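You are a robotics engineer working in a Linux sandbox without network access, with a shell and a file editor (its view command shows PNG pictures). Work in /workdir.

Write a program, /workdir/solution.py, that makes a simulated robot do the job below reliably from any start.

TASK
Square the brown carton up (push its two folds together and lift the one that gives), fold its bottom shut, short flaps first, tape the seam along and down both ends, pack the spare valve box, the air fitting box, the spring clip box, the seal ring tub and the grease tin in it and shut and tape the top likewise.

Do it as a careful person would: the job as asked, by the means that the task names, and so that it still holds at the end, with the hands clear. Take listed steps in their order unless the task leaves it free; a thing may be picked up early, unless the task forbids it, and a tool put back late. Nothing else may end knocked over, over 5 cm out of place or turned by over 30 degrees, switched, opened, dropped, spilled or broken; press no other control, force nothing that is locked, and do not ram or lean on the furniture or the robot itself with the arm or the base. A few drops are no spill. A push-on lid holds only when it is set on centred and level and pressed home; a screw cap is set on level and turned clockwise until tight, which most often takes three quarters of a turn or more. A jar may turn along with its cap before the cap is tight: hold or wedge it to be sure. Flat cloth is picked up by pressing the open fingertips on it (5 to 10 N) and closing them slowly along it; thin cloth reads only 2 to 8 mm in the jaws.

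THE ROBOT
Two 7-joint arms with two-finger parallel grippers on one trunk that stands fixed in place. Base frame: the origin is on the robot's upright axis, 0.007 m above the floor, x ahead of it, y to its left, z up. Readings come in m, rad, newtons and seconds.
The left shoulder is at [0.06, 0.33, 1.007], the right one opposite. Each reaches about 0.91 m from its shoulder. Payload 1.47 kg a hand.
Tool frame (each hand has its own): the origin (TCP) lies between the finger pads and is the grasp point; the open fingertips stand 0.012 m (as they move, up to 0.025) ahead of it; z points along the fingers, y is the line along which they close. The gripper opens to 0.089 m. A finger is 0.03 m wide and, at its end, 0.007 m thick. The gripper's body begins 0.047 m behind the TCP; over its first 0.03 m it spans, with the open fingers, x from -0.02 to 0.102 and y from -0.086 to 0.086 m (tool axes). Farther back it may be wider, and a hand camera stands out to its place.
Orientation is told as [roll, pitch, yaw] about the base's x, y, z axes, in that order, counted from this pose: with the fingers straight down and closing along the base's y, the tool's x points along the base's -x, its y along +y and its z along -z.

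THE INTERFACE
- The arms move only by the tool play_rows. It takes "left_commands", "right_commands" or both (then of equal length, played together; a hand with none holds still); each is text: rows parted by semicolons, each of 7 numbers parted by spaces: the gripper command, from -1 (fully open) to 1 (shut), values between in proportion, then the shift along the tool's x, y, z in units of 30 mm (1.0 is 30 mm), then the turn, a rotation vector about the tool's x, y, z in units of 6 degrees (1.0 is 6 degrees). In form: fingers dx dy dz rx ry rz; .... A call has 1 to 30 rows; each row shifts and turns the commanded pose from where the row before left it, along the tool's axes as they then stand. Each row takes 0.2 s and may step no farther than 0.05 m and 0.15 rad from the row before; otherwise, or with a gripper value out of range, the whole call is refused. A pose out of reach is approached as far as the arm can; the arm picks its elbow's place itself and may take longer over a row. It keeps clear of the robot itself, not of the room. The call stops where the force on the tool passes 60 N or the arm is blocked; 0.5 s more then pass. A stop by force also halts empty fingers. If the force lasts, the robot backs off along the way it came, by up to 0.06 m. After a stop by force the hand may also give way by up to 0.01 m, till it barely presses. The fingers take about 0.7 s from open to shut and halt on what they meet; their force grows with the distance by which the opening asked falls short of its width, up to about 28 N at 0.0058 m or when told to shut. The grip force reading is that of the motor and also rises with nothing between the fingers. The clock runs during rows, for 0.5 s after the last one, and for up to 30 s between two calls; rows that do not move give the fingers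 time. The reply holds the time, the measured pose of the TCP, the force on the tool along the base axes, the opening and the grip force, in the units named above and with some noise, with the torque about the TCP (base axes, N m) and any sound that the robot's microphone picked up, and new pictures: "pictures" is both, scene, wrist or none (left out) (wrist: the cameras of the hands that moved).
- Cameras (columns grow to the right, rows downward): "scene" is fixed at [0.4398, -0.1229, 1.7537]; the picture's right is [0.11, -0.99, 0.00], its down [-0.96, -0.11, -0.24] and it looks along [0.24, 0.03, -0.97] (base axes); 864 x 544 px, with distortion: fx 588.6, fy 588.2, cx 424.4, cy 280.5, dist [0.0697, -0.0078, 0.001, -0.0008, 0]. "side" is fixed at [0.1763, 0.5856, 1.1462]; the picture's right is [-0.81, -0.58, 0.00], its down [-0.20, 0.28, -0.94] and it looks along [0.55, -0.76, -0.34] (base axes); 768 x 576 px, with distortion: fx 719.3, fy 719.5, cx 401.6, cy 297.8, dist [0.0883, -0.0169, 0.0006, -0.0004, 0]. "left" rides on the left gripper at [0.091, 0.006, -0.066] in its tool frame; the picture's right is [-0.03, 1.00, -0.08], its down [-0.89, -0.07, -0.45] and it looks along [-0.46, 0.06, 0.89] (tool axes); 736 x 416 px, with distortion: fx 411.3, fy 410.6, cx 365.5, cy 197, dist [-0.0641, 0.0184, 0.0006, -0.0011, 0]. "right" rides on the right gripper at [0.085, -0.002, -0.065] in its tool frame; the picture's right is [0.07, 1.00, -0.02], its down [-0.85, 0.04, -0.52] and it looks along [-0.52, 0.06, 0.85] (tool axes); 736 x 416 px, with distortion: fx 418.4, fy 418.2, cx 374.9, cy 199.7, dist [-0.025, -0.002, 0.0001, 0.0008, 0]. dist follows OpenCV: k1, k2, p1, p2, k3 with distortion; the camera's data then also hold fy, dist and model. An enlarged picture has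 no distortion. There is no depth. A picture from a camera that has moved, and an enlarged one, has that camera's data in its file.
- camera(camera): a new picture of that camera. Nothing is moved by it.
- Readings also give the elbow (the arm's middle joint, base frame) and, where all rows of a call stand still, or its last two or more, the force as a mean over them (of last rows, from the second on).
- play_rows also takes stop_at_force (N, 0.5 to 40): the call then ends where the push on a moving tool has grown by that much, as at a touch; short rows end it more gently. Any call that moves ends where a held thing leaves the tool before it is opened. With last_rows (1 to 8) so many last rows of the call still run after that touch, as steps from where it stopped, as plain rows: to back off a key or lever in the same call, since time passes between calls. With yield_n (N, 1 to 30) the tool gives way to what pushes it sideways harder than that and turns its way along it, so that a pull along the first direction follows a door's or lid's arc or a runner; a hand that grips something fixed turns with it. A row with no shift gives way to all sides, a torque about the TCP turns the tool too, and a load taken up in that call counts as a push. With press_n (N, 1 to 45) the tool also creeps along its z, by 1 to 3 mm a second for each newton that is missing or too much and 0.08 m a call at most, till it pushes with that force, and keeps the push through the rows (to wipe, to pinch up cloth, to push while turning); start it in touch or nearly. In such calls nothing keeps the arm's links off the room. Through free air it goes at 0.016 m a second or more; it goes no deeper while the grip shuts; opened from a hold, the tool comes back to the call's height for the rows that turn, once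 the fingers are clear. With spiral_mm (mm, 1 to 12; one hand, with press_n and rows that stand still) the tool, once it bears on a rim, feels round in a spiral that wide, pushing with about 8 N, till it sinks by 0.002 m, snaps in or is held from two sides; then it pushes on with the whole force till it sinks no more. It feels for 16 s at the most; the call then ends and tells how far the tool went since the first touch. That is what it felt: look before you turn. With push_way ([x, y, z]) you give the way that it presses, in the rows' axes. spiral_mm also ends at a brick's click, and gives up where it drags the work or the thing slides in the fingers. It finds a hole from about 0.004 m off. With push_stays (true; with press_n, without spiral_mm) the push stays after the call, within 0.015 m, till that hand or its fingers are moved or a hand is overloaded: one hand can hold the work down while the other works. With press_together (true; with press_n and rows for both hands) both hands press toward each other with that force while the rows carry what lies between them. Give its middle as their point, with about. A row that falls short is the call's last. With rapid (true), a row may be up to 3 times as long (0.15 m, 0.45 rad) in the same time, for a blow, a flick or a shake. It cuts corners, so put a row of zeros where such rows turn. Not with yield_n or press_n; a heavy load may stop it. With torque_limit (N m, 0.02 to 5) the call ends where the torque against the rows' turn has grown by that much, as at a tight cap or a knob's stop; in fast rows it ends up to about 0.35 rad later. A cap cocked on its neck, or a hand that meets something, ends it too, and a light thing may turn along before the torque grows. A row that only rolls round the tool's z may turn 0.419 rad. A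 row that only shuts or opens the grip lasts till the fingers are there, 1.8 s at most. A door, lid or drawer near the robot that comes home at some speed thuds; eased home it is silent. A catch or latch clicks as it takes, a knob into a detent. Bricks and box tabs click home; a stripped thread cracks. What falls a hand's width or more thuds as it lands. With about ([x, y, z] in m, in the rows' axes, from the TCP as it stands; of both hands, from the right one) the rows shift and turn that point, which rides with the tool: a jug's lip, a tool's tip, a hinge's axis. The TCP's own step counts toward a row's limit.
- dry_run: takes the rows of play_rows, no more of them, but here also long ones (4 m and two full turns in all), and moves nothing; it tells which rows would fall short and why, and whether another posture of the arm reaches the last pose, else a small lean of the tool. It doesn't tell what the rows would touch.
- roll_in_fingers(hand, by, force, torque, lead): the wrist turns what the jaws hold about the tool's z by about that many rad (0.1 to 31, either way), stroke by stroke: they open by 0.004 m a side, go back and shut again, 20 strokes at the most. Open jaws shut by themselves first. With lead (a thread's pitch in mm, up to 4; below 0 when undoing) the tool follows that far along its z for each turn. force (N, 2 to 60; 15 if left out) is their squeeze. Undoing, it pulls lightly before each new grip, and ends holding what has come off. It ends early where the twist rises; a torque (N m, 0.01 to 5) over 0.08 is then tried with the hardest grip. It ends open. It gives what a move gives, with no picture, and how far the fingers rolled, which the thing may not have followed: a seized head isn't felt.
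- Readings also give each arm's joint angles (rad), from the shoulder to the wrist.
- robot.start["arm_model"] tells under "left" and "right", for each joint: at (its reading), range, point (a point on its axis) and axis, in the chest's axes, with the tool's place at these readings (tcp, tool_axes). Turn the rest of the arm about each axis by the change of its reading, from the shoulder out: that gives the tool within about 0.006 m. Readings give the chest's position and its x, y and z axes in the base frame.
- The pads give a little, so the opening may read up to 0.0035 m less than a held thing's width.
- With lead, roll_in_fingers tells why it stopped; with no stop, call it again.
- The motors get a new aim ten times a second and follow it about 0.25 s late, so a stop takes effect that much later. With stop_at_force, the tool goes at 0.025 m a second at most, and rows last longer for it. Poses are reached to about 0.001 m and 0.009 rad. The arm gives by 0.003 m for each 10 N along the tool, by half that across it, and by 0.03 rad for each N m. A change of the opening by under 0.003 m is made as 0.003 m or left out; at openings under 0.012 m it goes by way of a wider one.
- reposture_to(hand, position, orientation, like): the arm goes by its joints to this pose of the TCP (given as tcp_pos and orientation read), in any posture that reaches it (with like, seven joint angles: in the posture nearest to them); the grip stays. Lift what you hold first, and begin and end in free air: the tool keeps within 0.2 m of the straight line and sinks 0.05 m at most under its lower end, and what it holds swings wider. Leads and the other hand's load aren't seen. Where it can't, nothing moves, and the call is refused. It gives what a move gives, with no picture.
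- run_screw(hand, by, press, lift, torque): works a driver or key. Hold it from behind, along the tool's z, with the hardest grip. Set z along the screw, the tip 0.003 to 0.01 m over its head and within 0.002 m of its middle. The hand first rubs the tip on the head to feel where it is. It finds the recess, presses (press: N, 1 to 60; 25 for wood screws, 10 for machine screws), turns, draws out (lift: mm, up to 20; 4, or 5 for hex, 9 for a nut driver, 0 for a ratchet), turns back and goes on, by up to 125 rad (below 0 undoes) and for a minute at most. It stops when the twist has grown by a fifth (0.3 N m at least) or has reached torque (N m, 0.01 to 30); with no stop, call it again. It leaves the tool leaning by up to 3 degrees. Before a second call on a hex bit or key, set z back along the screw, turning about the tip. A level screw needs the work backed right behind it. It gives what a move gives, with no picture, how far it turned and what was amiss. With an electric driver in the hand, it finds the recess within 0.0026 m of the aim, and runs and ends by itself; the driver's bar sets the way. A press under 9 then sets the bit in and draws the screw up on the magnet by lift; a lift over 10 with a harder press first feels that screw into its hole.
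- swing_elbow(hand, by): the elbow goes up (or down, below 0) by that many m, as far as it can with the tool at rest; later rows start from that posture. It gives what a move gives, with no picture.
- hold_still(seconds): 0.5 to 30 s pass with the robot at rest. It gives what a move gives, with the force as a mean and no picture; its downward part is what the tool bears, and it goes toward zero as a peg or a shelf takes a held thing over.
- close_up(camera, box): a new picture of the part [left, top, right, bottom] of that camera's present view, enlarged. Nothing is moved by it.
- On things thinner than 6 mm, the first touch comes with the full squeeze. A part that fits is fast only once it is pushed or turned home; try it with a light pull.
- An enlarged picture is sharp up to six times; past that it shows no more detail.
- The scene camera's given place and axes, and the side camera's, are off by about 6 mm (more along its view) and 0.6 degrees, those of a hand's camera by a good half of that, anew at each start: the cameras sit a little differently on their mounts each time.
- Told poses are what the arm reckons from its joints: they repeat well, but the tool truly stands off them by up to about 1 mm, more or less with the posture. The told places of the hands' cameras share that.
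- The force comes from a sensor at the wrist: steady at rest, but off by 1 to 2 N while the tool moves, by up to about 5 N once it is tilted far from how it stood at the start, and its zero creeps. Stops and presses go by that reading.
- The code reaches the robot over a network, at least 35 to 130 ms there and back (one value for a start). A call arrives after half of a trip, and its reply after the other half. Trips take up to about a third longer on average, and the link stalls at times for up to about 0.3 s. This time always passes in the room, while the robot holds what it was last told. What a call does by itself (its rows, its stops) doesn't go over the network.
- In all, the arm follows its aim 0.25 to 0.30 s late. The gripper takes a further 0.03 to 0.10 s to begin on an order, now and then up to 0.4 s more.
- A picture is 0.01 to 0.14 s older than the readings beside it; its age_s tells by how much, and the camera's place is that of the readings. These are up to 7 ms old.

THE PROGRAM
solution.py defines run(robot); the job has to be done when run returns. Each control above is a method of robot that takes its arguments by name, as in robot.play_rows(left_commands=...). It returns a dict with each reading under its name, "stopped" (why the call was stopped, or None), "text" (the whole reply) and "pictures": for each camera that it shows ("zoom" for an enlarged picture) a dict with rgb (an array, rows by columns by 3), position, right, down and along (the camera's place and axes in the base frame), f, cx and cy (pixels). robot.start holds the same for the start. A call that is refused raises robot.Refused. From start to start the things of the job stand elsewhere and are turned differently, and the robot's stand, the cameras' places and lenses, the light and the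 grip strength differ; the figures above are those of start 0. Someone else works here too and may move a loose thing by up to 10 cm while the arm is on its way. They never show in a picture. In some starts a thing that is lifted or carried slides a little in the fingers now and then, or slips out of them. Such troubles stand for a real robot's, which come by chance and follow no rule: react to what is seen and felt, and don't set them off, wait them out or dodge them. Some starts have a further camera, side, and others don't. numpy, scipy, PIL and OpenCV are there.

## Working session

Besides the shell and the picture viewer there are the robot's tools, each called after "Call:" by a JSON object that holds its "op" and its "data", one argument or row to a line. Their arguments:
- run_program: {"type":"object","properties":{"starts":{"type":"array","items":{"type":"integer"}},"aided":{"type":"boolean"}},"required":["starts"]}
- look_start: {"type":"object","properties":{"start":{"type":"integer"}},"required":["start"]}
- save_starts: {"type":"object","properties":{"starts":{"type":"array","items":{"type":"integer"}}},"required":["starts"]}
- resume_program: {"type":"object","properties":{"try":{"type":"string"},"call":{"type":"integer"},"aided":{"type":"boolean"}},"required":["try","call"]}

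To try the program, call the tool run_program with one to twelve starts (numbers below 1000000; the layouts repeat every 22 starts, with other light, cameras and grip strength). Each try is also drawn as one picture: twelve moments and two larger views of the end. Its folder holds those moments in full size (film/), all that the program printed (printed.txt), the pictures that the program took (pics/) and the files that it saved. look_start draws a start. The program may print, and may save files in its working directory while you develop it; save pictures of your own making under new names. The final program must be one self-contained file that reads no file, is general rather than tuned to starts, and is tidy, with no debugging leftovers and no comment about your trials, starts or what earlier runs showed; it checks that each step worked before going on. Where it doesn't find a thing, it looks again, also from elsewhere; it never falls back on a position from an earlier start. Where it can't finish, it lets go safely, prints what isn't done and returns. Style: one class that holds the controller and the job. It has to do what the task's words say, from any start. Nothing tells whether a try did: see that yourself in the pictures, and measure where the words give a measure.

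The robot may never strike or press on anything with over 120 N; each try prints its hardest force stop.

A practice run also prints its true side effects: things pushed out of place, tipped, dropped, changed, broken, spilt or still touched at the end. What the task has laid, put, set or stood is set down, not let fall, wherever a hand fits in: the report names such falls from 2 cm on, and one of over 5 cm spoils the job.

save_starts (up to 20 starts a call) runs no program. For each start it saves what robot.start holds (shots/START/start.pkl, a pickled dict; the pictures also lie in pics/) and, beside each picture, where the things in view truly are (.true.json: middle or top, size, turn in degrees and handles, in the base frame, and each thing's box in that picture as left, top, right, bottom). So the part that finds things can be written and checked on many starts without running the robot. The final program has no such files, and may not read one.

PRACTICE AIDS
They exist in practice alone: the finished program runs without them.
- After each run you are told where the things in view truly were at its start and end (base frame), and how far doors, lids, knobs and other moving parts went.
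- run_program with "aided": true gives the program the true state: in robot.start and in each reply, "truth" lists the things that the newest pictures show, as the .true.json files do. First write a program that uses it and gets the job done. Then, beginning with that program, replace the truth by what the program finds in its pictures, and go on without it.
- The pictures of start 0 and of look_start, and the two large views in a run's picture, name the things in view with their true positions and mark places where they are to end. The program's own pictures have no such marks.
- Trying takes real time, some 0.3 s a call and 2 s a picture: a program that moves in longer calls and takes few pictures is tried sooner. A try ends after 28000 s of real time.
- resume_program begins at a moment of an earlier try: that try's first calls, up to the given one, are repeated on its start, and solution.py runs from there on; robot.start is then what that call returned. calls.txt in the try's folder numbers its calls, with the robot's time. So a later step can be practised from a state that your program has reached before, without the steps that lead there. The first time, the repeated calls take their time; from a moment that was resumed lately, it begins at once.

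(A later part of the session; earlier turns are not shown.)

```bash
cd /workdir && sed -n 1,400p src/d_job.py
```

```text
    # ------------------------------------------------------------------------------------------ clearing the table

    def get_bearings(self):
        """Finds the table and what is on it, and picks the spot to work on."""
        for hand in HANDS:
            self.rest(hand)
        self.calibrate("right")
        pictures = self.calibrate("left")
        self.find_edges(pictures)
        self.look_at_sleeve()
        self.rest("right")
        self.look_for_items()
        self.feel_table()
        self.find_edges(pictures)
        self.look_for_gun()
        self.gun_home = self.gun
        normal, distance = self.edges[0]
        x = max(0.615, (distance + 0.07 * normal[1]) / normal[0] + 0.133)
        y = min(-0.05, 0.33 - np.sqrt(max(0.7 ** 2 - (x - 0.06) ** 2, 0)))
        self.spot = np.array([x, y, self.table])

    def feel_table(self):
        """Finds the table's height by touching it where it is bare."""
        things = [*self.items.values(), self.flat_carton()]
        free = max((point for point in self.table_points(0.05) if self.within_reach("left", (point, tool(0, 8)))),
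                   key=lambda point: min(distance_to(thing, point)[0] for thing in things))
        self.travel("left", touching(free + 0.12 * Z, Z, tool(self.bearing("left", free), 15)))
        self.opening["left"] = 0
        self.shift("left", -0.09 * Z, speed=0.08)
        if not self.shift("left", -0.07 * Z, stop_at_force=3):
            raise RuntimeError("the table was not felt")
        position, rotation = self.pose("left")
        self.table = (position + rotation @ [-0.0135, 0, TIP[2] - 0.002])[2] - 0.0025
        self.shift("left", 0.1 * Z)

    def table_points(self, margin):
        """A grid over the left part of the table."""
        points = np.array([(x, y, self.table) for x in np.arange(0.46, 0.9, 0.015) for y in np.arange(-0.1, 0.5, 0.015)])
        return points[self.inside_table(points) > margin]

    def inside_table(self, points):
        return np.min([points @ normal - distance for normal, distance in self.edges], axis=0)

    def flat_carton(self):
        return dict(foot=self.at(-HALF_WIDTH, 0, 0), heading=self.heading, size=(0.42, 0.275, 0.013), round=False)

    def standing_carton(self):
        return dict(foot=self.spot, heading=ASKEW, size=(0.26, 0.19, 0.2), round=False)

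    def others(self, name):
        return [item for other, item in self.items.items() if other != name]

    def grip_pose(self, item, heading, pitch, lead=0):
        point = item["foot"] + lead * level(heading) + (item["size"][2] - 0.008) * Z
        return placed(point, tool(heading, pitch), np.array([0, 0, 0.012]))

    def room_for_hand(self, pose, item, obstacles):
        points = hand_points(pose, item["size"][1] + 0.016)
        return min([distance_to(thing, points).min() for thing in obstacles], default=1)

    def plan_grip(self, item, obstacles, pitches, lead=0, least_room=0.002):
        """The heading and pitch from which the left hand takes an item best, or None."""
        bearing = self.bearing("left", item["foot"])
        headings = bearing + np.arange(-90, 91, 15) if item["round"] else item["heading"] + np.array([0, 180])
        choices = []
        for heading, pitch in itertools.product(headings, pitches):
            pose = self.grip_pose(item, heading, pitch, lead)
            aside = abs(wrap(heading - bearing))
            if aside < 125 and self.within_reach("left", pose) and self.within_reach("left", shifted(pose, 0.1 * Z)):
                room = self.room_for_hand(pose, item, obstacles)
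                if room > least_room:
                    choices.append((min(room, 0.015) - 3e-5 * (aside + abs(pitch)), heading, pitch))
        return max(choices)[1:] if choices else None

    def out_of_the_way(self, item, margin=0):
        """Whether an item is clear of the room that the carton and the hands at its ends take up."""
        x, y, _ = (outline_of(item) - self.spot).T
        return np.all(y > np.interp(x, [0.08, 0.2], [0.18, 0.14]) + margin)

    def ready_to_pack(self, name, items):
        """Whether an item is out of the carton's way and can be gripped as its slot asks."""
        item, kind = items[name], ITEMS[name]
        obstacles = [self.standing_carton()] + [items[other] for other in items if other != name]
        return self.out_of_the_way(item) and bool(self.plan_grip(item, obstacles, [kind["pitch"]], kind["lead"]))

    def plan_parking(self, name, pitch, obstacles, choosy):
        """A place out of the way for an item, or None; if choosy, one where it is ready to pack and hinders no other."""
        ready = [name] + [other for other in self.items if other != name and self.ready_to_pack(other, self.items)]
        points = self.table_points(0.035)
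        points = points[(points[:, 1] > self.spot[1] + 0.18) & (distance_to(self.items[name], points) > 0)
                        & (np.min([distance_to(thing, points) for thing in obstacles], axis=0) > 0.03)]
        ranges = np.linalg.norm((points - self.arms["left"]["points"][0])[:, :2], axis=1)
        cost = np.abs(ranges - 0.66 - 0.004 * ITEMS[name]["pitch"]) + 0.3 * np.abs(points[:, 1] - 0.28)
        for room, aside in itertools.product((0.012, 0.004), (0, 30, -30, 60, -60, 90)):
            for point in points[np.argsort(cost)]:
                item = dict(self.items[name], foot=point, heading=self.bearing("left", point) + aside)
                outline, pose = outline_of(item), self.grip_pose(item, item["heading"], pitch)
                if not (self.within_reach("left", shifted(pose, 0.1 * Z + 0.008 * X))
                        and self.inside_table(outline).min() > 0.008 + room and self.out_of_the_way(item, 0.008)
                        and min(distance_to(thing, outline).min() for thing in obstacles) > 0.01 + room
                        and self.room_for_hand(pose, item, obstacles) > room):
                    continue
                grown = dict(item, size=np.add(item["size"], (room, room, 0)), foot=point + 0.008 * X)
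                if not choosy or all(self.ready_to_pack(other, {**self.items, name: grown}) for other in ready):
                    return item
        return None

    def plan_pull(self, item, obstacles):
        """The nearest place to which an item can be slid and where it can then be gripped, or None."""
        points, outline = self.table_points(0.07), outline_of(item)
        points = points[np.argsort(np.linalg.norm(points - item["foot"], axis=1))][4:]
        for gap, point in itertools.product((0.012, 0), points):
            path = np.vstack([outline + part * (point - item["foot"]) for part in np.linspace(0.1, 1, 10)])
            beyond = dict(item, foot=point + 0.025 * level(self.bearing("left", point)))
            if (all(distance_to(thing, path).min() > gap for thing in obstacles)
                    and self.plan_grip(dict(item, foot=point), obstacles, (10, 25), least_room=0.01)
                    and self.plan_grip(beyond, [], (10, 25))):
                return point
        return None

    def make_room(self):
        """Puts aside the items that are in the carton's way or too far off to be gripped."""
        for _ in range(12):
            self.look_for_items()
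            waiting = [name for name, item in self.items.items()
                       if not (self.out_of_the_way(item) and self.plan_grip(item, [], PITCHES))]
            if not waiting:
                return
            self.rearrange(waiting, self.flat_carton())
        raise RuntimeError("the items could not be put aside")

    def rearrange(self, names, carton):
        """Parks one of these items. If none can be gripped, it slides one clear, or else clears a lane for that."""
        names = sorted(names, key=lambda name: self.items[name]["foot"][0])
        if any(self.put_aside(name, [carton]) for name in names):
            return
        for name in names:
            point = self.plan_pull(self.items[name], self.others(name) + [carton])
            if point is not None:
                self.pull(name, point)
                return
        for name in names:
            foot, point = self.items[name]["foot"], self.plan_pull(self.items[name], [carton])
            if point is None:
                continue
            lane = dict(foot=(foot + point) / 2, heading=heading_of(point - foot), round=False,
                        size=(np.linalg.norm(point - foot) + 0.14, 0.14, 0.005))
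            gaps = {other: distance_to(lane, outline_of(self.items[other])).min() for other in self.items if other != name}
            if any(self.put_aside(other, [carton, lane]) for other in sorted(gaps, key=gaps.get)):
                return
        raise RuntimeError("these cannot be reached or put aside: " + ", ".join(names))

    def put_aside(self, name, avoid):
        """Moves an item to a parking place; returns whether there is a way to do that."""
        obstacles = self.others(name) + avoid
        for choosy, room, pitch in itertools.product((True, False), (0.01, 0.002), PITCHES):
            grip = self.plan_grip(self.items[name], obstacles, [pitch], least_room=room)
            parked = grip and self.plan_parking(name, pitch, obstacles, choosy)
            if parked:
                if self.pick(name, *grip):
                    self.park(name, parked, pitch)
                return True
        return False

    def pull(self, name, point):
        """Slides an item to a point, with the nearer hand."""
        foot = self.items[name]["foot"]
        hand = "left" if foot[1] > 0 else "right"
        if self.look_closely(hand, name, self.grip_pose(self.items[name], self.bearing(hand, foot), 45, -0.03)):
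            item = self.items[name]
            way = point - item["foot"]
            behind = np.arange(0, 0.07, 0.002)
            to_edge = behind[distance_to(item, item["foot"] - np.outer(behind, unit(way))) < 0.003].max()
            self.drag(hand, item["foot"] + item["size"][2] * Z, to_edge, way)
            self.rest(hand)
            self.look_for_items()

    def pick(self, name, heading, pitch, lead=0):
        """Lifts an item with the left hand, unless it is no longer where it was; returns whether it did."""
        if not self.look_closely("left", name, self.grip_pose(self.items[name], heading, pitch)):
            return False
        item = self.items[name]
        if not item["round"]:
            heading += wrap(2 * (item["heading"] - heading)) / 2
        pose = self.grip_pose(item, heading, pitch, lead)
        self.opening["left"] = max(item["size"][1:]) + 0.016
        self.move(left=[shifted(pose, 0.055 * Z), shifted(pose, 0.032 * Z)], speed=0.12)
        if self.move(left=pose, stop_at_force=5):
            raise RuntimeError(f"the fingers do not get round the {name}")
        self.grip(item)
        self.move(left=shifted(pose, 0.07 * Z), speed=0.12)
        return True

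    def grip(self, item):
        """Closes the left fingers on an item; on a box no harder than it takes, since its card would crush.

        A box may lie on either of its long faces, so its larger width is tried first.
        """
        widths = [item["size"][1]] if item["round"] else sorted(item["size"][1:], reverse=True)
        for width, squeeze in itertools.product(widths, [0.01] if item["round"] else (0.0026, 0.0038, 0.005, 0.0062)):
            self.fingers("left", width - squeeze)
            if self.now["left_finger_force"] > 5.5:
                self.holding["left"] = True
                item["size"][1:] = self.now["left_opening"] + 0.001, item["size"][1:].sum() - width
                return
            self.fingers("left", width + 0.004)
        raise RuntimeError("an item was not felt between the fingers")

    def set_down(self, item, pose):
        """Lowers the held item to a pose, or until it stands, and lets go."""
        self.move(left=shifted(pose, -0.008 * Z), stop_at_force=3)
        self.holding["left"] = False
        self.fingers("left", item["size"][1] + 0.007)

    def park(self, name, parked, pitch):
        parked["size"] = self.items[name]["size"]
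        pose = self.grip_pose(parked, parked["heading"], pitch)
        self.move(left=[self.halfway(shifted(pose, 0.07 * Z)), shifted(pose, 0.07 * Z), shifted(pose, 0.03 * Z)])
        self.set_down(parked, pose)
        self.shift("left", 0.1 * Z)
        self.items[name] = parked

    def halfway(self, pose):
        """A pose halfway to another, by which the left hand turns the way that its wrist allows."""
        position, rotation = self.aim["left"]
        bearing = self.bearing("left", position)
        here, there = (wrap(heading_of(axes[:, 0]) - bearing) for axes in (rotation, pose[1]))
        return (position + pose[0]) / 2, turn(Z, (there - here) / 2) @ rotation

    # --------------------------------------------------------------------------------------------- squaring it up

    def at(self, along, across, height):
        """A point by the carton: along its length toward the left, across it away from the robot, over the table."""
        return self.foot + along * level(self.heading) + across * level(self.heading - 90) + height * Z

    def square_up(self):
        for _ in range(9):
            angle = self.look_at_sleeve()
            if angle > 81:
                return
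            if angle > 14:
                self.set_creases()
            else:
                self.open_sleeve()
        raise RuntimeError("the carton does not stay square")

    def at_folds(self, angle, force, across=(0, 0)):
        """The poses in which the hands push on the sleeve's two folds with a force, while it is open by an angle."""
        edge, give, climb = np.array([-0.015, 0, 0.0215]), force / STIFFNESS, np.interp(angle, [55, 90], [0, 0.06])
        left = self.at(HALF_LENGTH + 0.002 - give - climb * cos(angle), across[0], 0.001 + climb * sin(angle))
        right = self.at(give - HALF_LENGTH - 0.003 - 2 * HALF_WIDTH * cos(angle), across[1],
                        2 * HALF_WIDTH * sin(angle) - 0.005 - angle / 15000)
        return (placed(left, tool(self.heading, -np.clip(angle - 60, 0, 35)), edge),
                placed(right, tool(self.heading - 180, -np.clip(angle - 45, 0, 20)), edge))

    def plan_clasp(self):
        """How far off its middle each hand reaches its fold of the flat carton and keeps clear of the gun, or None."""
        origin, axes = self.gun
        parts = [dict(foot=origin + axes @ [x, y, 0], heading=heading_of(axes[:, 0]), size=(*size, 0.04), round=size[0] == size[1])
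                 for x, y, *size in ((*GUN_HUB[:2], 0.11, 0.11), (-0.15, 0.033, 0.3, 0.022), (-0.08, 0.012, 0.19, 0.05))]
        choices = []
        for across in itertools.product((0, -0.04, 0.04, -0.07, 0.07, -0.1, 0.1), repeat=2):
            poses = self.at_folds(2, -16, across)
            if np.ptp(across) < 0.15 and all(map(self.within_reach, HANDS, poses)):
                room = min(distance_to(part, hand_points(poses[1], opening)).min() for part in parts for opening in (0.02, 0.055))
                if room > 0.003:
                    choices.append((min(room, 0.009) - 0.001 * (np.abs(across).sum() + 2 * np.ptp(across)), across))
        return max(choices)[1] if choices else None

    def open_sleeve(self):
        """Slides the flat carton to the spot; if it has the folds by their middle, it pushes them and lifts the right one."""
        self.look_for_gun()
        across = self.plan_clasp()
        if across is None:
            self.drag("right", self.at(-HALF_WIDTH, 0, 0.01), HALF_LENGTH + HALF_WIDTH + 0.005, 0.07 * level(self.heading))
            return
        beside = self.at_folds(2, -16, across)
        for hand, pose in zip(HANDS[::-1], beside[::-1]):
            self.travel(hand, shifted(pose, 0.09 * Z - 0.02 * X))
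            self.opening[hand] = 0.055
        self.move_pairs([[shifted(pose, height * Z) for pose in beside] for height in (0.08, 0.065)], speed=0.1)
        if not self.move_pairs([[shifted(pose, 0.002 * Z) for pose in beside]], stop_at_force=4):
            self.move_pairs([self.at_folds(2, force, across) for force in (-8, 7)], speed=0.025)
            self.foot, self.heading = self.spot, ACROSS
            self.move_pairs([self.at_folds(2, 7, across)], speed=0.06, spin=10)
            if any(across):
                self.move_pairs([self.at_folds(2, -10, across)], speed=0.05)
            else:
                self.move_pairs([self.at_folds(2, 24)], speed=0.025)
                arc = [(5, 24), (10, 18), (20, 10), (30, 6), (45, 4), (60, 3), (75, 2), (90, 1), (100, 1)]
                self.move_pairs([self.at_folds(*step) for step in arc], speed=0.045)
                self.move_pairs([self.at_folds(angle, -4) for angle in (85, 70, 55, 40)] + [self.at_folds(25, -25)], speed=0.1)
        self.move(**{hand: shifted(self.aim[hand], 0.15 * Z + side * 0.03 * level(self.heading) - 0.02 * X)
                     for hand, side in zip(HANDS, (1, -1))})

    def set_creases(self):
        """Pins the half open carton by a flap and folds it well past square, so that it springs back to square."""
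        away, edge = level(self.heading - 90), np.array([-0.015, 0, 0.0215])
        pin = placed(self.at(-0.02, -0.121, 0), tool(self.heading - 180, 0, 55))
        self.travel("left", shifted(pin, 0.11 * Z - 0.09 * away), POSTURE_PIN)
        self.opening.update(left=0, right=0.055)
        self.move(left=[shifted(pin, 0.018 * Z - 0.03 * away), shifted(pin, 0.018 * Z)], speed=0.1)
        self.move(left=shifted(pin, -0.003 * Z), speed=0.03)

        def on_fold(angle, gap=0.003):
            point = self.at(-HALF_LENGTH - gap - 2 * HALF_WIDTH * cos(angle), 0, 2 * HALF_WIDTH * sin(angle) - 0.012)
            return placed(point, tool(self.heading - 180, -20), edge)

        def on_wall(angle, gap=BOARD):
            point = self.at(-HALF_LENGTH - 0.158 * cos(angle) - gap * sin(angle), 0,
                            BOARD + 0.158 * sin(angle) - gap * cos(angle))
            return placed(point, tool(self.heading - 180, -np.clip(110 - angle, 0, 20)), edge)

        self.travel("right", shifted(on_fold(16, 0.02), 0.15 * Z))
        self.move(right=on_fold(16, 0.02))
        self.move(right=[on_fold(angle) for angle in (20, 35, 50, 70, 85)]
                  + [on_wall(angle) for angle in (95, 105, 120, 135)], speed=0.07)
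        self.call("hold_still", seconds=14)
        self.move(right=[on_wall(angle, 0.008) for angle in (120, 100, 80, 65)], speed=0.08)
        self.shift("right", 0.12 * Z)
        self.shift("left", 0.022 * Z, -0.06 * away, 0.2 * Z + 0.15 * Y)

    # ------------------------------------------------------------------------------------------ turning it about

    def clasp(self, point, heading, pitch, inward, gap):
        """The poses of both hands with their fingertips a gap away from the carton's end walls."""
        return [touching(point + side * (HALF_LENGTH + BOARD + gap) * level(heading), side * level(heading),
                         tool(heading - 90, pitch) @ turn(X, -side * inward)) for side in (1, -1)]

    def tip_over(self, *rests):
        """Tips the carton away from the robot between both hands, a quarter turn for each rest that is given."""
        def hands(foot, heading, height, tipped, gap):
            offset = turn(level(heading), tipped) @ (0.03 * Z - 0.03 * level(heading - 90))
            return self.clasp(foot + height * Z + offset, heading, 75 - tipped, 65, gap)

        for hand, pose in zip(HANDS, hands(self.foot, self.heading, 0.21, 0, 0.06)):
            self.travel(hand, pose, POSTURE_TIP[hand])
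            self.opening[hand] = 0
        for middle in rests:
            here = (self.foot, self.heading)
            self.move_pairs([hands(*here, 0.19, 0, 0.05), hands(*here, self.middle, 0, 0.04)], speed=0.1)
            before = self.force("left") - self.force("right")
            self.move_pairs([hands(*here, self.middle, 0, -0.007)], speed=0.05)
            if (self.force("left") - self.force("right") - before) @ level(self.heading) < 5:
                raise RuntimeError("the carton was not felt between the hands")
            self.move_pairs([hands(self.foot + part * (self.spot - self.foot),
                                   self.heading + part * (ACROSS - self.heading), 0.19, 90 * part, -0.007)
                             for part in np.linspace(0, 1, 7)] + [hands(self.spot, ACROSS, middle + 0.012, 90, -0.007)],
                            speed=0.15, spin=35)
            self.foot, self.heading, self.middle = self.spot, ACROSS, middle
            self.move_pairs([hands(self.spot, ACROSS, middle - 0.002, 90, -0.007)], speed=0.03)
            self.move_pairs([hands(self.spot, ACROSS, middle, 90, 0.03)], speed=0.06)
            self.move_pairs([hands(self.spot, ACROSS, 0.21, tipped, 0.06) for tipped in (90, 45, 0)])
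        self.move_pairs([hands(self.spot, ACROSS, 0.3, 0, 0.08)])

    def turn_askew(self):
        """Turns the open carton on the spot, by its near long flap."""
        def pinch(part):
            heading = self.heading + part * (ASKEW - self.heading)
            point = self.foot + part * (self.spot - self.foot) - (HALF_WIDTH + BOARD / 2) * level(heading - 90)
            return point + (self.middle + HALF_HEIGHT + 0.07) * Z, tool(heading - 180)

        for _ in range(4):
            self.look_at_carton(shut=False)
            if np.linalg.norm(self.foot - self.spot) < 0.02 and abs(self.heading - ASKEW) < 5:
                return
            self.travel("right", shifted(pinch(0), 0.09 * Z))
            self.fingers("right", 0.06)
            self.move(right=pinch(0), speed=0.1)
            self.fingers("right", 0)
            lag = 0.045 * level(ASKEW) * (self.middle == ON_FLAPS)  # with no bottom yet, its far wall trails
            self.move(right=[shifted(pinch(part), part * lag) for part in np.linspace(0, 1, 7)] + [pinch(1)],
                      speed=0.05, spin=30)
            self.fingers("right", 0.04)
            self.shift("right", 0.09 * Z)
            self.foot, self.heading = self.spot, ASKEW
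        raise RuntimeError("the carton could not be turned")

    def turn_across(self):
        """Turns the shut carton back on the spot, between both hands."""
        def hands(part, gap, lift=0):
            heading = self.heading + part * (ACROSS - self.heading)
            point = self.foot + part * (self.spot - self.foot) - 0.02 * level(heading - 90)
            return self.clasp(point + (self.middle + HALF_HEIGHT - 0.012 + lift) * Z, heading, 40, 0, gap)

        for hand, pose in zip(HANDS[::-1], hands(0, 0.022, 0.07)[::-1]):
            self.travel(hand, pose)
            self.opening[hand] = 0
        self.move_pairs([hands(0, 0.022, 0.04), hands(0, 0.022), hands(0, -0.001)], speed=0.04)
        self.move_pairs([hands(part, -0.001) for part in np.linspace(0, 1, 11)], speed=0.1, spin=25)
        self.move_pairs([hands(1, 0.025)], speed=0.05)
        self.move_pairs([hands(1, 0.06, 0.1)])
        self.foot, self.heading = self.spot, ACROSS
        self.look_at_carton(shut=True)

    def stand_bottom_up(self):
        if self.middle == ON_SIDE:
            self.square_up()
            self.tip_over(ON_FLAPS)
```

```bash
cd /workdir && sed -n 401,800p src/d_job.py; cat src/e_run.py dev/build.py
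```

```text
        self.turn_askew()

    def stand_upright(self):
        if self.middle == ON_FLAPS:
            self.turn_across()
            self.tip_over(ON_SIDE, ON_BOTTOM)
        elif self.middle == ON_SIDE:
            self.look_at_sleeve()
            self.tip_over(ON_BOTTOM)
        self.turn_askew()

    # ------------------------------------------------------------------------------------------ folding the flaps

    def on_short_flap(self, end, angle, radius, across):
        """A point on the outside of the near (1) or far (-1) short flap, and the normal there."""
        out = end * level(self.heading)
        normal = cos(angle) * out + sin(angle) * Z
        hinge = self.at(end * (HALF_LENGTH + BOARD / 2), across, self.middle + HALF_HEIGHT - SHORT_DROP)
        return hinge + radius * (cos(angle) * Z - sin(angle) * out) + BOARD / 2 * normal, normal

    def on_long_flap(self, hand, angle, inset=None, gap=0):
        """The pose of a hand on its long flap: on the edge, firmly enough to lead it by friction, or inset from it."""
        if hand == "left":
            side, along, rotation = 1, 0.07, tool(self.heading - 90, 0, -20)
        else:
            side, along, rotation = -1, -0.03, tool(self.heading + 90, -22)
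        radius = FLAP - (inset or np.interp(angle, [0, 30, 60, 90], [0.0095, 0.0055, 0.0025, 0.0005]))
        across = HALF_WIDTH + BOARD / 2 + (BOARD / 2 + gap) * cos(angle) - radius * sin(angle)
        height = self.middle + HALF_HEIGHT + radius * cos(angle) + (BOARD / 2 + gap) * sin(angle)
        return placed(self.at(along, side * across, height), rotation)

    def fold_shut(self):
        """Folds the four flaps that stand up. It ends with the left hand pressing on the seam."""
        def near_flap(angle, gap=0):
            point, normal = self.on_short_flap(1, angle, np.interp(angle, [20, 55], [0.068, 0.045]), -0.027)
            return touching(point + gap * normal, normal, tool(self.heading - 180, 50))

        def far_flap(angle, gap=0):
            point, normal = self.on_short_flap(-1, angle, np.interp(angle, [0, 90], [0.062, 0.076]), -0.036)
            rotation = tool(self.heading + 90, -12, np.interp(angle, [0, 48], [18, 0]))
            return placed(point + gap * normal, rotation, np.array([0.0135, -0.046, 0.012]))

        # Both short flaps go down together; the open right hand then spans the gap and holds the two.
        self.travel("right", shifted(far_flap(0, 0.024), 0.08 * Z))
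        self.fingers("right", OPEN)
        self.travel("left", shifted(near_flap(0, 0.016), 0.07 * Z))
        self.fingers("left", 0)
        self.move(left=near_flap(0, 0.016), right=far_flap(0, 0.024), speed=0.1)
        angles = [(0, 0), (15, 15), (32, 28), (50, 38), (68, 48), (85, 60), (100, 75), (100, 90)]
        self.move_pairs([(near_flap(near), far_flap(far)) for near, far in angles]
                        + [(near_flap(100), far_flap(90, -0.011))], speed=0.05)
        self.shift("left", 0.03 * Z + 0.02 * level(self.heading), 0.12 * Z + 0.04 * level(self.heading))

        # Half folded, the left long flap keeps the short ones down, and the right hand is free for its own.
        self.move(left=shifted(self.on_long_flap("left", 0), 0.04 * Z))
        self.move(left=[self.on_long_flap("left", angle) for angle in (0, 5, 15, 30, 40, 50)], speed=0.045)
        self.shift("right", -0.12 * self.aim["right"][1][:, 2], speed=0.12)
        self.opening["right"] = 0
        self.move(right=shifted(self.on_long_flap("right", 0), 0.03 * Z), speed=0.05)
        self.move(right=[self.on_long_flap("right", angle) for angle in (0, 5, 15, 30, 45, 60, 75, 84, 70, 55)],
                  speed=0.045)
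        self.close_seam()

    def shut_long_flaps(self):
        """Shuts the long flaps anew, which have been folded before."""
        for hand in HANDS[::-1]:
            self.travel(hand, shifted(self.on_long_flap(hand, 10, 0.01, 0.01), 0.05 * Z))
            self.opening[hand] = 0
            self.move(**{hand: [self.on_long_flap(hand, angle, 0.01, 0.005) for angle in (10, 30, 50)]}, speed=0.06)
        self.close_seam()

    def close_seam(self):
        """Shuts the right long flap by its face, which leaves the seam free for the left hand and its flap."""
        self.move(right=[self.on_long_flap("right", *step) for step in
                         ((48, 0.028, 0.006), (62, 0.03, 0.002), (76, 0.032), (90, 0.032))], speed=0.045)
        if self.move(left=[self.on_long_flap("left", angle) for angle in (60, 75, 90)], stop_at_force=18):
            raise RuntimeError("a long flap jammed")
        self.shift("left", -0.007 * Z, speed=0.04)
        self.shift("right", 0.03 * Z, 0.1 * Z + 0.1 * level(self.heading + 90))
        self.hold_seam()

    def hold_seam(self):
        """Makes the left hand press firmly on the shut flaps; a stop of either arm takes that pressure off."""
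        self.shift("left", (self.force("left")[2] - 20) / STIFFNESS * Z, speed=0.04)
        proud = self.pose("left")[0][2] - self.on_long_flap("left", 90)[0][2]
        if not -0.007 < proud < 0.008:
            raise RuntimeError("the flaps are not shut flat")
        self.seam_held = True

    # ---------------------------------------------------------------------------------------------------- taping

    def holding_gun(self, gun):
        """The pose of the right hand that gives the gun a pose."""
        position, rotation = self.gun_in_hand
        return gun[0] + gun[1] @ position, gun[1] @ rotation

    def roller_at(self, along, height, slope, across=0):
        """The pose that puts the roller at a point by the seam, with the handle rising at a slope along it."""
        back = cos(slope) * level(self.heading) + sin(slope) * Z
        side = level(self.heading + 90)
        point = self.at(along, across, self.middle + HALF_HEIGHT + BOARD / 2 + height)
        return self.holding_gun((point, np.column_stack([-back, np.cross(back, side), side])))

    def carrying_pose(self):
        return np.array([0.6, -0.5, self.table + 0.27]), tool(-20, 40)

    def take_gun(self):
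        """Takes up the gun by its handle."""
        self.gun_in_hand = grip_on_gun()
        for _ in range(6):
            self.look_for_gun()
            if self.gun[1][2, 2] < 0:
                raise RuntimeError("the tape gun lies upside down")
            if not self.within_reach("right", shifted(self.holding_gun(self.gun), 0.05 * Z)):
                self.pull_gun()
            elif self.look_closely_at_gun():
                grip = self.holding_gun(self.gun)
                self.opening["right"] = 0.05
                self.move(right=shifted(grip, 0.045 * Z), speed=0.1)
                self.move(right=grip, stop_at_force=4)
                if np.linalg.norm(self.pose("right")[0] - grip[0]) < 0.005:
                    self.fingers("right", 0)
                    self.gun_as_gripped = self.find_gun_in_hand(self.picture("right", open_hand=False))
                    if self.has_hold("right") and self.gun_as_gripped is not None:
                        self.holding["right"] = True
                        self.shift("right", 0.06 * Z, speed=0.05)
                        self.move(right=[shifted(grip, 0.12 * Z - 0.05 * X), self.carrying_pose()])
                        return
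                self.fingers("right", 0.05)
                self.shift("right", 0.08 * Z)
        raise RuntimeError("the tape gun could not be taken up")

    def measure_gun_in_hand(self):
        slip = self.find_gun_in_hand(self.picture("right", open_hand=False))
        if slip is None:
            raise RuntimeError("the tape gun sits askew in the fingers")
        self.gun_in_hand = grip_on_gun(*(slip - self.gun_as_gripped))

    def pull_gun(self):
        """Slides the gun nearer: by its handle if it lies crosswise, which turns it too, or else by its roll."""
        origin, axes = self.gun
        outward = level(self.bearing("right", origin + axes @ GUN_HUB))
        crosswise = outward @ axes[:, 1]
        if abs(crosswise) > 0.5:
            way = unit(outward + np.sign(crosswise) * axes[:, 1])
            self.drag("right", origin + axes @ [-0.215, GUN_GRIP[1], 0.012], 0.014, -0.06 * way)
        else:
            self.drag("right", origin + axes @ GUN_HUB, 0.053, -0.07 * outward)

    def place_for_gun(self):
        """The pose in which the gun was found, or the nearest to it that the arm reaches."""
        home, axes = self.gun_home
        middle = home + axes @ GUN_MIDDLE
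        nearer = -level(self.bearing("right", middle))
        choices = itertools.product(np.arange(0, 0.2, 0.01), range(-60, 61, 6))
        for distance, twist in sorted(choices, key=lambda choice: np.hypot((choice[0] / 0.04) ** 2, (choice[1] / 25) ** 2)):
            rotation = turn(Z, twist) @ axes
            place = middle + distance * nearer - rotation @ GUN_MIDDLE, rotation
            if self.within_reach("right", shifted(self.holding_gun(place), 0.05 * Z)):
                return place
        raise RuntimeError("the tape gun's place is out of reach")

    def put_gun_back(self):
        pose = self.holding_gun(self.place_for_gun())
        self.travel("right", self.carrying_pose())
        self.move(right=[shifted(pose, 0.12 * Z - 0.05 * X), shifted(pose, 0.035 * Z)], speed=0.15)
        self.move(right=shifted(pose, 0.001 * Z), speed=0.03)
        self.holding["right"] = False
        self.fingers("right", 0.05)
        self.shift("right", 0.05 * Z, 0.08 * Z - 0.04 * X)

    def bear_on_wall(self, end, height, slope):
        """Presses the roller on the near (1) or far (-1) end wall; returns how far along the hand then aims."""
        along = end * (HALF_LENGTH + BOARD + ROLLER + 0.012)
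        self.move(right=self.roller_at(along, height, slope), speed=0.1)
        self.gun_weight, push = self.force("right"), 0
        for _ in range(7):
            along -= end * np.clip((6.5 - push) * (1 / STIFFNESS + GUN_GIVE * sin(slope) ** 2), -0.004, 0.012)
            self.move(right=self.roller_at(along, height, slope), speed=0.03)
            push = end * (self.force("right") - self.gun_weight) @ level(self.heading)
            if abs(push - 6.5) < 0.8:
                return along
        raise RuntimeError("the roller did not bear on the carton's end")

    def roll_on_seam(self, height, *stops):
        """Rolls from stop to stop, each an along and a slope, and keeps up the push; returns the height aimed at."""
        for along, slope in stops:
            for _ in range(3):
                self.roll((along, height, slope))
                push = np.linalg.norm(self.force("right") - self.gun_weight)
                height += np.clip((push - 8) * (1 / STIFFNESS + GUN_GIVE * cos(slope) ** 2), -0.005, 0.004)
                if push > 5.5:
                    break
            else:
                raise RuntimeError("the roller did not bear on the seam")
        return height

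    def roll(self, *way):
        self.move(right=[self.roller_at(*point) for point in way], speed=0.04, spin=20)

    def lay_strip(self):
        """Lays one strip up the far end, along the seam and down the near end, and cuts it."""
        end = HALF_LENGTH + BOARD
        self.travel("right", self.roller_at(-0.16, 0.02, 81, -0.14), POSTURE_TAPE)
        self.measure_gun_in_hand()
        self.hold_seam()
        self.move(right=[self.roller_at(-0.165, -0.052, 81, -0.1), self.roller_at(-0.165, -0.052, 81)], speed=0.15)
        far = self.bear_on_wall(-1, -0.052, 81)
        self.roll((far, -0.008, 76), (-end - 0.008, 0.003, 74), (-end - 0.004, ROLLER, 73), (-end + 0.006, ROLLER, 73))
        height = self.roll_on_seam(0.007, (-end + 0.014, 73), (-0.075, 73), (-0.025, 73))

        # Tape and roller hold the flaps now; the left hand makes way, and then steadies the carton from the side.
        pin = placed(self.at(0, 0.025, self.middle + HALF_HEIGHT), tool(90, -30))
        lifted = shifted(self.aim["left"], 0.06 * Z + 0.01 * level(self.heading))
        self.seam_held = False
        self.move(left=[lifted, shifted(lifted, 0.12 * level(self.heading - 90)), shifted(pin, 0.05 * Z + 0.16 * Y)])
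        self.roll_on_seam(height, (0.02, 66), (0.07, 58), (end - 0.008, 42))
        self.move(left=shifted(pin, 0.025 * Z))
        self.move(left=shifted(pin, -0.012 * Z), speed=0.04)
        self.roll((end, ROLLER, 40), (end + 0.02, ROLLER, 40))
        near = self.bear_on_wall(1, -0.012, 39)
        self.roll((near, -0.053, 39))

        # Raising the handle brings the blade to the wall.
        self.sounds = []
        for slope in (44, 48, 51, 54):
            self.roll((near + 0.003, -0.053, slope))
            if "snap" in self.sounds:
                break
        self.move(right=[self.roller_at(0.165, -0.05, 45), self.roller_at(0.165, 0.04, 50), self.roller_at(0.12, 0.1, 50, -0.03)],
                  left=[self.aim["left"], shifted(pin, 0.05 * Z), shifted(pin, 0.1 * Z + 0.15 * Y)], speed=0.13)

    def tape_seam(self):
        """Tapes the seam; once more if the tape is not seen all along."""
        for _ in range(4):
            if not self.seam_held:
                if self.tape_is_laid():
                    return
                self.shut_long_flaps()
            self.look_at_seam()
            self.take_gun()
            self.lay_strip()
            self.put_gun_back()
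        raise RuntimeError("the tape does not lie all along the seam and down both ends")

    def tidy_gun(self):
        """Puts the gun back if it is not where it belongs."""
        self.look_for_gun()
        (origin, axes), (home, home_axes) = self.gun, self.place_for_gun()
        if (np.linalg.norm(origin - home + (axes - home_axes) @ GUN_MIDDLE) > 0.02
                or abs(wrap(heading_of(axes[:, 0]) - heading_of(home_axes[:, 0]))) > 10):
            self.take_gun()
            self.put_gun_back()

    # --------------------------------------------------------------------------------------------------- packing

    def pack(self):
        """Packs the items that are left, while the right hand backs the carton."""
        for name in ITEMS:
            if name not in self.packed:
                self.look_for_items()
                self.pack_item(name)
        self.leave_carton()
        self.look_at_carton(shut=False)

    def pack_item(self, name):
        kind, carton = ITEMS[name], self.standing_carton()
        for _ in range(8):
            grip = self.plan_grip(self.items[name], self.others(name) + [carton], [kind["pitch"]], kind["lead"], 0)
            if not grip:
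                self.leave_carton()
                self.rearrange([name], carton)
                continue
            self.back_up_carton()
            if self.pick(name, *grip, kind["lead"]):
                self.put_in(name)
                return
        raise RuntimeError(f"the {name} could not be packed")

    def backing_pose(self):
        """The pose in which the right fingertips lie against the carton's near long wall."""
        return placed(self.at(0, -HALF_WIDTH - BOARD - 0.001, 0.08), tool(self.heading - 90, 60), np.array([0.0145, 0, 0.012]))

    def backs_carton(self):
        return np.linalg.norm(self.aim["right"][0] - self.backing_pose()[0]) < 0.02

    def back_up_carton(self):
        """Sets the right hand against the carton, so that it cannot be pushed that way."""
        away, pose = level(self.heading - 90), self.backing_pose()
        if not self.backs_carton():
            self.travel("right", shifted(pose, 0.17 * Z - 0.06 * away))
            self.opening["right"] = OPEN
            self.move(right=shifted(pose, -0.03 * away))
        self.move(right=pose, speed=0.04)

    def leave_carton(self):
        if self.backs_carton():
            self.shift("right", -0.06 * level(self.heading - 90), 0.17 * Z)

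    def put_in(self, name):
        """Carries the held item over the flaps, lowers it into the middle of the carton and on into its slot."""
        kind, far = ITEMS[name], self.heading - 180
        item = dict(self.items[name], foot=self.at(*kind["slot"], 2 * BOARD))
        slot = self.grip_pose(item, far + kind["turn"], kind["pitch"], kind["lead"])
        gate = (self.at(0, 0, 0.275), tool(far, 18))
        self.move(left=(self.aim["left"][0] * [0.9, 1, 0] + gate[0][2] * Z, tool(heading_of(self.aim["left"][1][:, 0]), 18)))
        self.move(left=[self.halfway(gate), gate])
        self.move(left=[shifted(gate, -0.08 * Z), shifted(slot, 0.07 * Z), shifted(slot, 0.055 * Z)], speed=0.1)
        self.set_down(item, slot)
        self.packed.append(name)
        del self.items[name]
        self.move(left=shifted(slot, 0.045 * Z), speed=0.08)
        if kind["sweep"]:
            self.sweep(item, *kind["sweep"])
        self.move(left=[shifted(slot, 0.07 * Z), shifted(gate, -0.08 * Z), gate], speed=0.12)

    def sweep(self, item, along, pitch):
        """Pushes a box over to the near long wall; the fingers rise as they go, so that they do not wedge it."""
        _, width, height = item["size"]

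        def finger(across, lift, roll):
            return placed(self.at(along, across, height + lift), tool(self.heading - 180, pitch, roll))

        self.fingers("left", 0)
        start, end = width / 2 + 0.017, width + 0.01 - HALF_WIDTH
        self.move(left=finger(start, 0.025, 14), speed=0.08)
        self.move(left=[finger(start, -0.012, 14), finger(start - 0.008, -0.012, 5), finger(end, -0.004, -8)], stop_at_force=7)
        self.move(left=[finger(end + 0.01, 0, -8), finger(0, 0.03, 0)], speed=0.08)

    # --------------------------------------------------------------------------------------------------- the job

    def steps(self):
        """The steps of the job, each with how often it may be begun."""
        return [("find the things", self.get_bearings, 2),
                ("make room", self.make_room, 6),
                ("square the carton up", self.stand_bottom_up, 4),
                ("fold the bottom shut", self.fold_shut, 1),
                ("tape the bottom", self.tape_seam, 4),
                ("stand it upright", self.stand_upright, 3),
                ("pack the items", self.pack, 8),
                ("fold the top shut", self.fold_shut, 1),
                ("tape the top", self.tape_seam, 4),
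                ("put the tape gun back", self.tidy_gun, 3)]

    def persist(self, step, tries):
        """Does a step; where that fails, the hands let go, and it is begun anew."""
        for _ in range(tries - 1):
            try:
                return step()
            except RuntimeError:
                self.let_go("right")
                if not self.seam_held:
                    self.let_go("left")
        return step()

    def let_go(self, hand):
        """Sets down what a hand holds, and takes the hand up and away."""
        if hand == "left" and self.holding[hand]:
            self.shift(hand, (self.table - self.aim[hand][0][2]) * Z, stop_at_force=3)
            self.holding[hand] = False
            self.fingers(hand, self.now["left_opening"] + 0.012)
        ways = [shifted(self.aim[hand], rise * Z) for rise in np.arange(0, self.table + 0.34 - self.aim[hand][0][2], 0.02)]
        self.move(**{hand: [pose for pose in ways if self.within_reach(hand, pose)][-1:]}, speed=0.12)
        if self.holding[hand]:
            self.shift(hand, 0.08 * Z - 0.03 * X)
            self.put_gun_back()
        self.rest(hand)

    def do_job(self):
        steps = self.steps()
        for done, (_, step, tries) in enumerate(steps):
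            try:
                self.persist(step, tries)
            except (RuntimeError, self.robot.Refused) as error:
                print(f"Stopped: {error}. Not done:", "; ".join(name for name, *_ in steps[done:]))
                break
        for hand in HANDS[::-1]:
            try:
                self.let_go(hand)
            except (RuntimeError, self.robot.Refused) as error:
                print(f"The {hand} hand is not clear: {error}.")


def run(robot):
    CartonPacker(robot).do_job()
"""build.py final | build.py dev [last] [extra.py]"""
import sys,glob
src=''.join(open(f).read() for f in sorted(glob.glob('/workdir/src/[a-d]_*.py')))
a=sys.argv[1:]; extra=''
if a[-1].endswith('.py'): extra=open(a.pop()).read()
if a[0]=='final': out=''.join(l for l in src.splitlines(True) if 'self.dbg' not in l)+open('/workdir/src/e_run.py').read()
else: out=src+open('/workdir/dev/shim.py').read()+'LAST=%d\n'%(int(a[1]) if len(a)>1 else 99)
out+=extra
open('/workdir/solution.py','w').write(out); compile(out,'s','exec')
```

```bash
cd /workdir && cat dev/shim.py && echo ------- && cut -c1-220 runs/050_start131/log.txt | head -60; echo ------; grep -n "sleeve\|^!\|STEP" runs/050_start128/log.txt | cut -c1-200 | head -50
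```

```text
import sys, pickle, traceback
np.set_printoptions(precision=4,suppress=True,linewidth=200)
J=lambda v,k=1:'['+' '.join('%.*f'%(k,x) for x in v)+']'
class Spy:
    def __init__(s,robot): s.r=robot; s.start=robot.start; s.Refused=robot.Refused; s.n=0; s.seen={}; s.last=robot.start
    def __getattr__(s,control):
        def go(**k):
            P=s.P
            try: r=getattr(s.r,control)(**k); s.n+=1
            except s.Refused as e: s.n+=1; print(s.n,'REFUSED',str(e)[:250],k.get('like'),file=TRACE); raise
            f=sys._getframe(2); names=[]
            while f and f.f_code.co_name not in('persist','do_job','w'):
                if f.f_code.co_name not in ('move','move_pairs','shift','reposture','picture','<lambda>','pictures_from','<genexpr>','overlook_carton'): names.append('%s:%d'%(f.f_code.co_name,f.f_lineno))
                f=f.f_back
            where='<'.join(names[:3])
            for t in r.get('truth',[]): s.seen[t['name']]=t
            if 'left_tcp_pos' in r: s.last=r
            L=s.last; A=np.array
            hands=[h for h in HANDS if h+'_commands' in k or k.get('hand')==h or (control!='camera' and np.linalg.norm(L[h+'_wrist_force'])>6)]
            notes=' | '.join(l for l in r['text'].split('\n') if l and not l.startswith(('left_','right_','chest','clock')) and 'joints allow' not in l and 'as was asked' not in l)+' TOUCH'*('as was asked' in r['text'])
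            print(s.n,'%.0f'%L['clock'],where,*['%s p%s F%s o%.1f/%.0f q%s'%(h[0],J(A(L[h+'_tcp_pos'])*1e3,0),J(L[h+'_wrist_force']),L[h+'_opening']*1e3,L[h+'_finger_force'],J(L[h+'_joint angles'])) for h in hands],notes[:140] if control!='camera' else k['camera'],file=TRACE)
            if control=='camera':
                p=dict(r['pictures'][k['camera']]); p['rgb']=cv2.imencode('.png',p['rgb'])[1]
                pickle.dump(dict(pic=p,cam=k['camera'],where=where,truth=r.get('truth'),state={k:v for k,v in P.__dict__.items() if k not in ('robot','now','dbg','dbg0')},pose={h:P.pose(h) for h in HANDS}),open('p%04d.pkl'%s.n,'wb'))
            return r
        return go
class Dev(CartonPacker):
    def T(s,n): return next((t for t in s.now.get('truth',[]) if t['name']==n),None)
    def log(s,*a): print(' ',s.robot.n,*a)
    def state(s): return {t['name'].replace('brown carton ','').replace(' flap','').replace(' bottom','B').replace(' top','T'):t['now'] for t in s.now.get('truth',[]) if abs(t.get('now',0))>1}
    def persist(s,step,tries):
        s.k=getattr(s,'k',-1)+1
        if s.k>LAST: return
        print('STEP',s.k,step.__name__,'call',s.robot.n,'t %.0f'%s.now['clock'])
        def w():
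            try: return step()
            except Exception as e:
                print('!',s.robot.n,str(e)[:90] if isinstance(e,RuntimeError) else repr(e),'<'.join(['%s:%d'%(f.name,f.lineno) for f in traceback.extract_tb(e.__traceback__) if f.name not in('move','call','w','move_pairs','shift','reposture')][::-1][:3]))
                for c in ('scene','side'):
                    try: s.robot.camera(camera=c)
                    except Exception: pass
                raise
        super().persist(w,tries)
        if s.k==0: s.log('table %.4f'%s.table,s.spot,[(round(heading_of(n)),round(float(d),3)) for n,d in s.edges])
        if s.k==len(s.steps())-1: print('END',s.robot.n,'t %.0f'%s.now['clock'])
    def find_item(s,p,n):
        r=super().find_item(p,n); t=s.T(n)
        if not r: s.log('no',n)
        elif t and np.linalg.norm(r['foot'][:2]-t['centre'][:2])>.005: s.log('item err',n,J((r['foot'][:2]-t['centre'][:2])*1e3))
        return r
    def find_sleeve(s,*p):
        a=super().find_sleeve(*p); s.log('sleeve',a and '%.1f'%a,J(s.foot[:2]*1e3,0),'%.1f share %.2f'%(s.heading,s.dbg[0]),s.state()); return a
    def find_carton(s,p,shut):
        f,h=s.foot,s.heading; a=super().find_carton(p,shut); t=s.T('brown carton inside')
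        s.log('carton',a and '%.1f'%a,'moved',J((s.foot-f)[:2]*1e3),'%.1f share %.2f'%(s.heading-h,s.dbg[0]),*(['err',J((s.foot[:2]-t['top'][:2])*1e3),'%.1f'%(wrap(2*(s.heading-t['yaw']))/2)] if t else [])); return a
    def shows_tape(s,*a):
        r=super().shows_tape(*a); s.log('tape',r,J(s.dbg,2)); return r
    def find_gun_in_hand(s,p):
        r=super().find_gun_in_hand(p); s.log('inhand',r is not None and J(r*[1e3,1e3,1e3,1])); return r
    def find_gun(s,p):
        r=super().find_gun(p); s.log('gun',r and (J((r[0]+r[1]@GUN_MIDDLE)[:2]*1e3,0),round(heading_of(r[1][:,0])),round(r[1][2,2]))); return r
def run(robot):
    global TRACE
    sys.stdout=open('log.txt','w',buffering=1); TRACE=open('trace.txt','w',buffering=1)
    spy=Spy(robot); spy.P=Dev(spy); spy.P.do_job()
-------
STEP 0 get_bearings call 0 t 0
  37 sleeve 2.4 [648 -150] 106.7 share 0.94 {}
  44 gun ('[744 -497]', -4, 1)
  44 table 0.7669 [ 0.6191 -0.0912  0.7669] [(4, 0.48), (-86, -0.494)]
STEP 1 make_room call 44 t 67
STEP 2 stand_bottom_up call 73 t 121
  76 sleeve 0.6 [648 -149] 106.7 share 0.89 {}
  78 gun ('[744 -496]', -4, 1)
  88 sleeve -0.1 [639 -139] 108.7 share 0.79 {}
  90 gun ('[739 -462]', -12, 1)
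  101 sleeve -0.3 [583 -85] 117.8 share 0.81 {}
  103 gun ('[709 -391]', -12, 1)
  113 sleeve -0.3 [532 -24] 119.9 share 0.79 {}
  115 gun ('[674 -322]', -12, 1)
  125 sleeve 0.1 [476 34] 123.0 share 0.72 {}
  127 gun ('[635 -251]', -19, 1)
  137 sleeve -0.2 [408 76] 134.1 share 0.60 {}
  139 gun ('[592 -183]', -26, 1)
  154 sleeve 0.2 [618 -89] 89.5 share 0.88 {}
  156 gun ('[582 -430]', -31, 1)
  167 sleeve 0.2 [621 -14] 87.8 share 0.78 {}
  169 gun ('[580 -352]', -29, 1)
  179 sleeve 0.2 [616 64] 89.0 share 0.82 {}
  181 gun ('[583 -278]', -27, 1)
! 188 the carton does not stay square square_up:1041<stand_bottom_up:1194
  196 sleeve 0.2 [616 161] 88.0 share 0.74 {}
  198 gun ('[581 -186]', -21, 1)
  208 sleeve 183.8 [609 72] 87.5 share 0.88 {}
! 212 the carton was not felt between the hands tip_over:1141<stand_bottom_up:1195
  223 sleeve -0.0 [615 243] 87.8 share 0.68 {}
  225 gun ('[576 -112]', -20, 1)
  236 sleeve 184.2 [610 151] 88.5 share 0.78 {}
! 240 the carton was not felt between the hands tip_over:1141<stand_bottom_up:1195
  251 sleeve 184.1 [610 151] 88.5 share 0.80 {}
! 255 the carton was not felt between the hands tip_over:1141<stand_bottom_up:1195
Stopped: the carton was not felt between the hands. Not done: square the carton up; fold the bottom shut; tape the bottom; stand it upright; pack the items; fold the top shut; tape the top; put the tape gun back
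------
1:STEP 0 get_bearings call 0 t 0
2:  39 sleeve 3.5 [653 -191] 73.9 share 0.91 {}
5:STEP 1 make_room call 46 t 67
6:! 95 an item was not felt between the fingers grip:1003<pick:986<put_aside:956
7:STEP 2 stand_bottom_up call 114 t 171
8:  117 sleeve 1.4 [653 -191] 74.1 share 0.88 {}
10:  133 sleeve 1.3 [619 -93] 89.8 share 0.94 {}
12:  153 sleeve 1.2 [622 -65] 89.4 share 0.94 {}
14:  173 sleeve 1.4 [621 -66] 89.9 share 0.94 {}
16:  193 sleeve 1.5 [621 -68] 89.9 share 0.94 {}
18:  213 sleeve 1.3 [621 -63] 89.8 share 0.94 {}
20:  233 sleeve 1.0 [621 -58] 89.5 share 0.93 {}
22:  253 sleeve 1.4 [621 -61] 89.9 share 0.94 {}
24:  273 sleeve 1.3 [622 -67] 89.7 share 0.94 {}
26:! 287 the carton does not stay square square_up:1041<stand_bottom_up:1194
27:  298 sleeve 1.1 [620 -59] 89.7 share 0.94 {}
29:  318 sleeve 1.2 [622 -62] 89.7 share 0.93 {}
31:  338 sleeve 1.5 [622 -68] 89.6 share 0.93 {}
33:  358 sleeve 1.2 [621 -68] 89.6 share 0.94 {}
35:  377 sleeve 1.3 [619 -70] 90.3 share 0.93 {}
37:  397 sleeve 1.3 [621 -63] 89.7 share 0.93 {}
39:  416 sleeve 1.4 [620 -71] 90.1 share 0.94 {}
41:  435 sleeve 1.3 [618 -70] 89.9 share 0.94 {}
43:  454 sleeve 1.4 [619 -71] 90.3 share 0.94 {}
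45:! 467 the carton does not stay square square_up:1041<stand_bottom_up:1194
46:  478 sleeve 11.9 [619 -84] 90.1 share 0.91 {}
48:  497 sleeve 29.6 [617 -90] 90.9 share 0.87 {}
49:  514 sleeve 94.4 [618 -89] 90.2 share 0.90 {}
52:STEP 3 fold_shut call 537 t 1034
53:STEP 4 tape_seam call 554 t 1074
59:! 594 the roller did not bear on the carton's end bear_on_wall:1378<lay_strip:1416<tape_seam:1437
72:STEP 5 stand_upright call 682 t 1296
76:STEP 6 pack call 721 t 1387
78:STEP 7 fold_shut call 825 t 1578
79:STEP 8 tape_seam call 842 t 1619
85:! 882 the roller did not bear on the carton's end bear_on_wall:1378<lay_strip:1416<tape_seam:1437
90:STEP 9 tidy_gun call 904 t 1729
```

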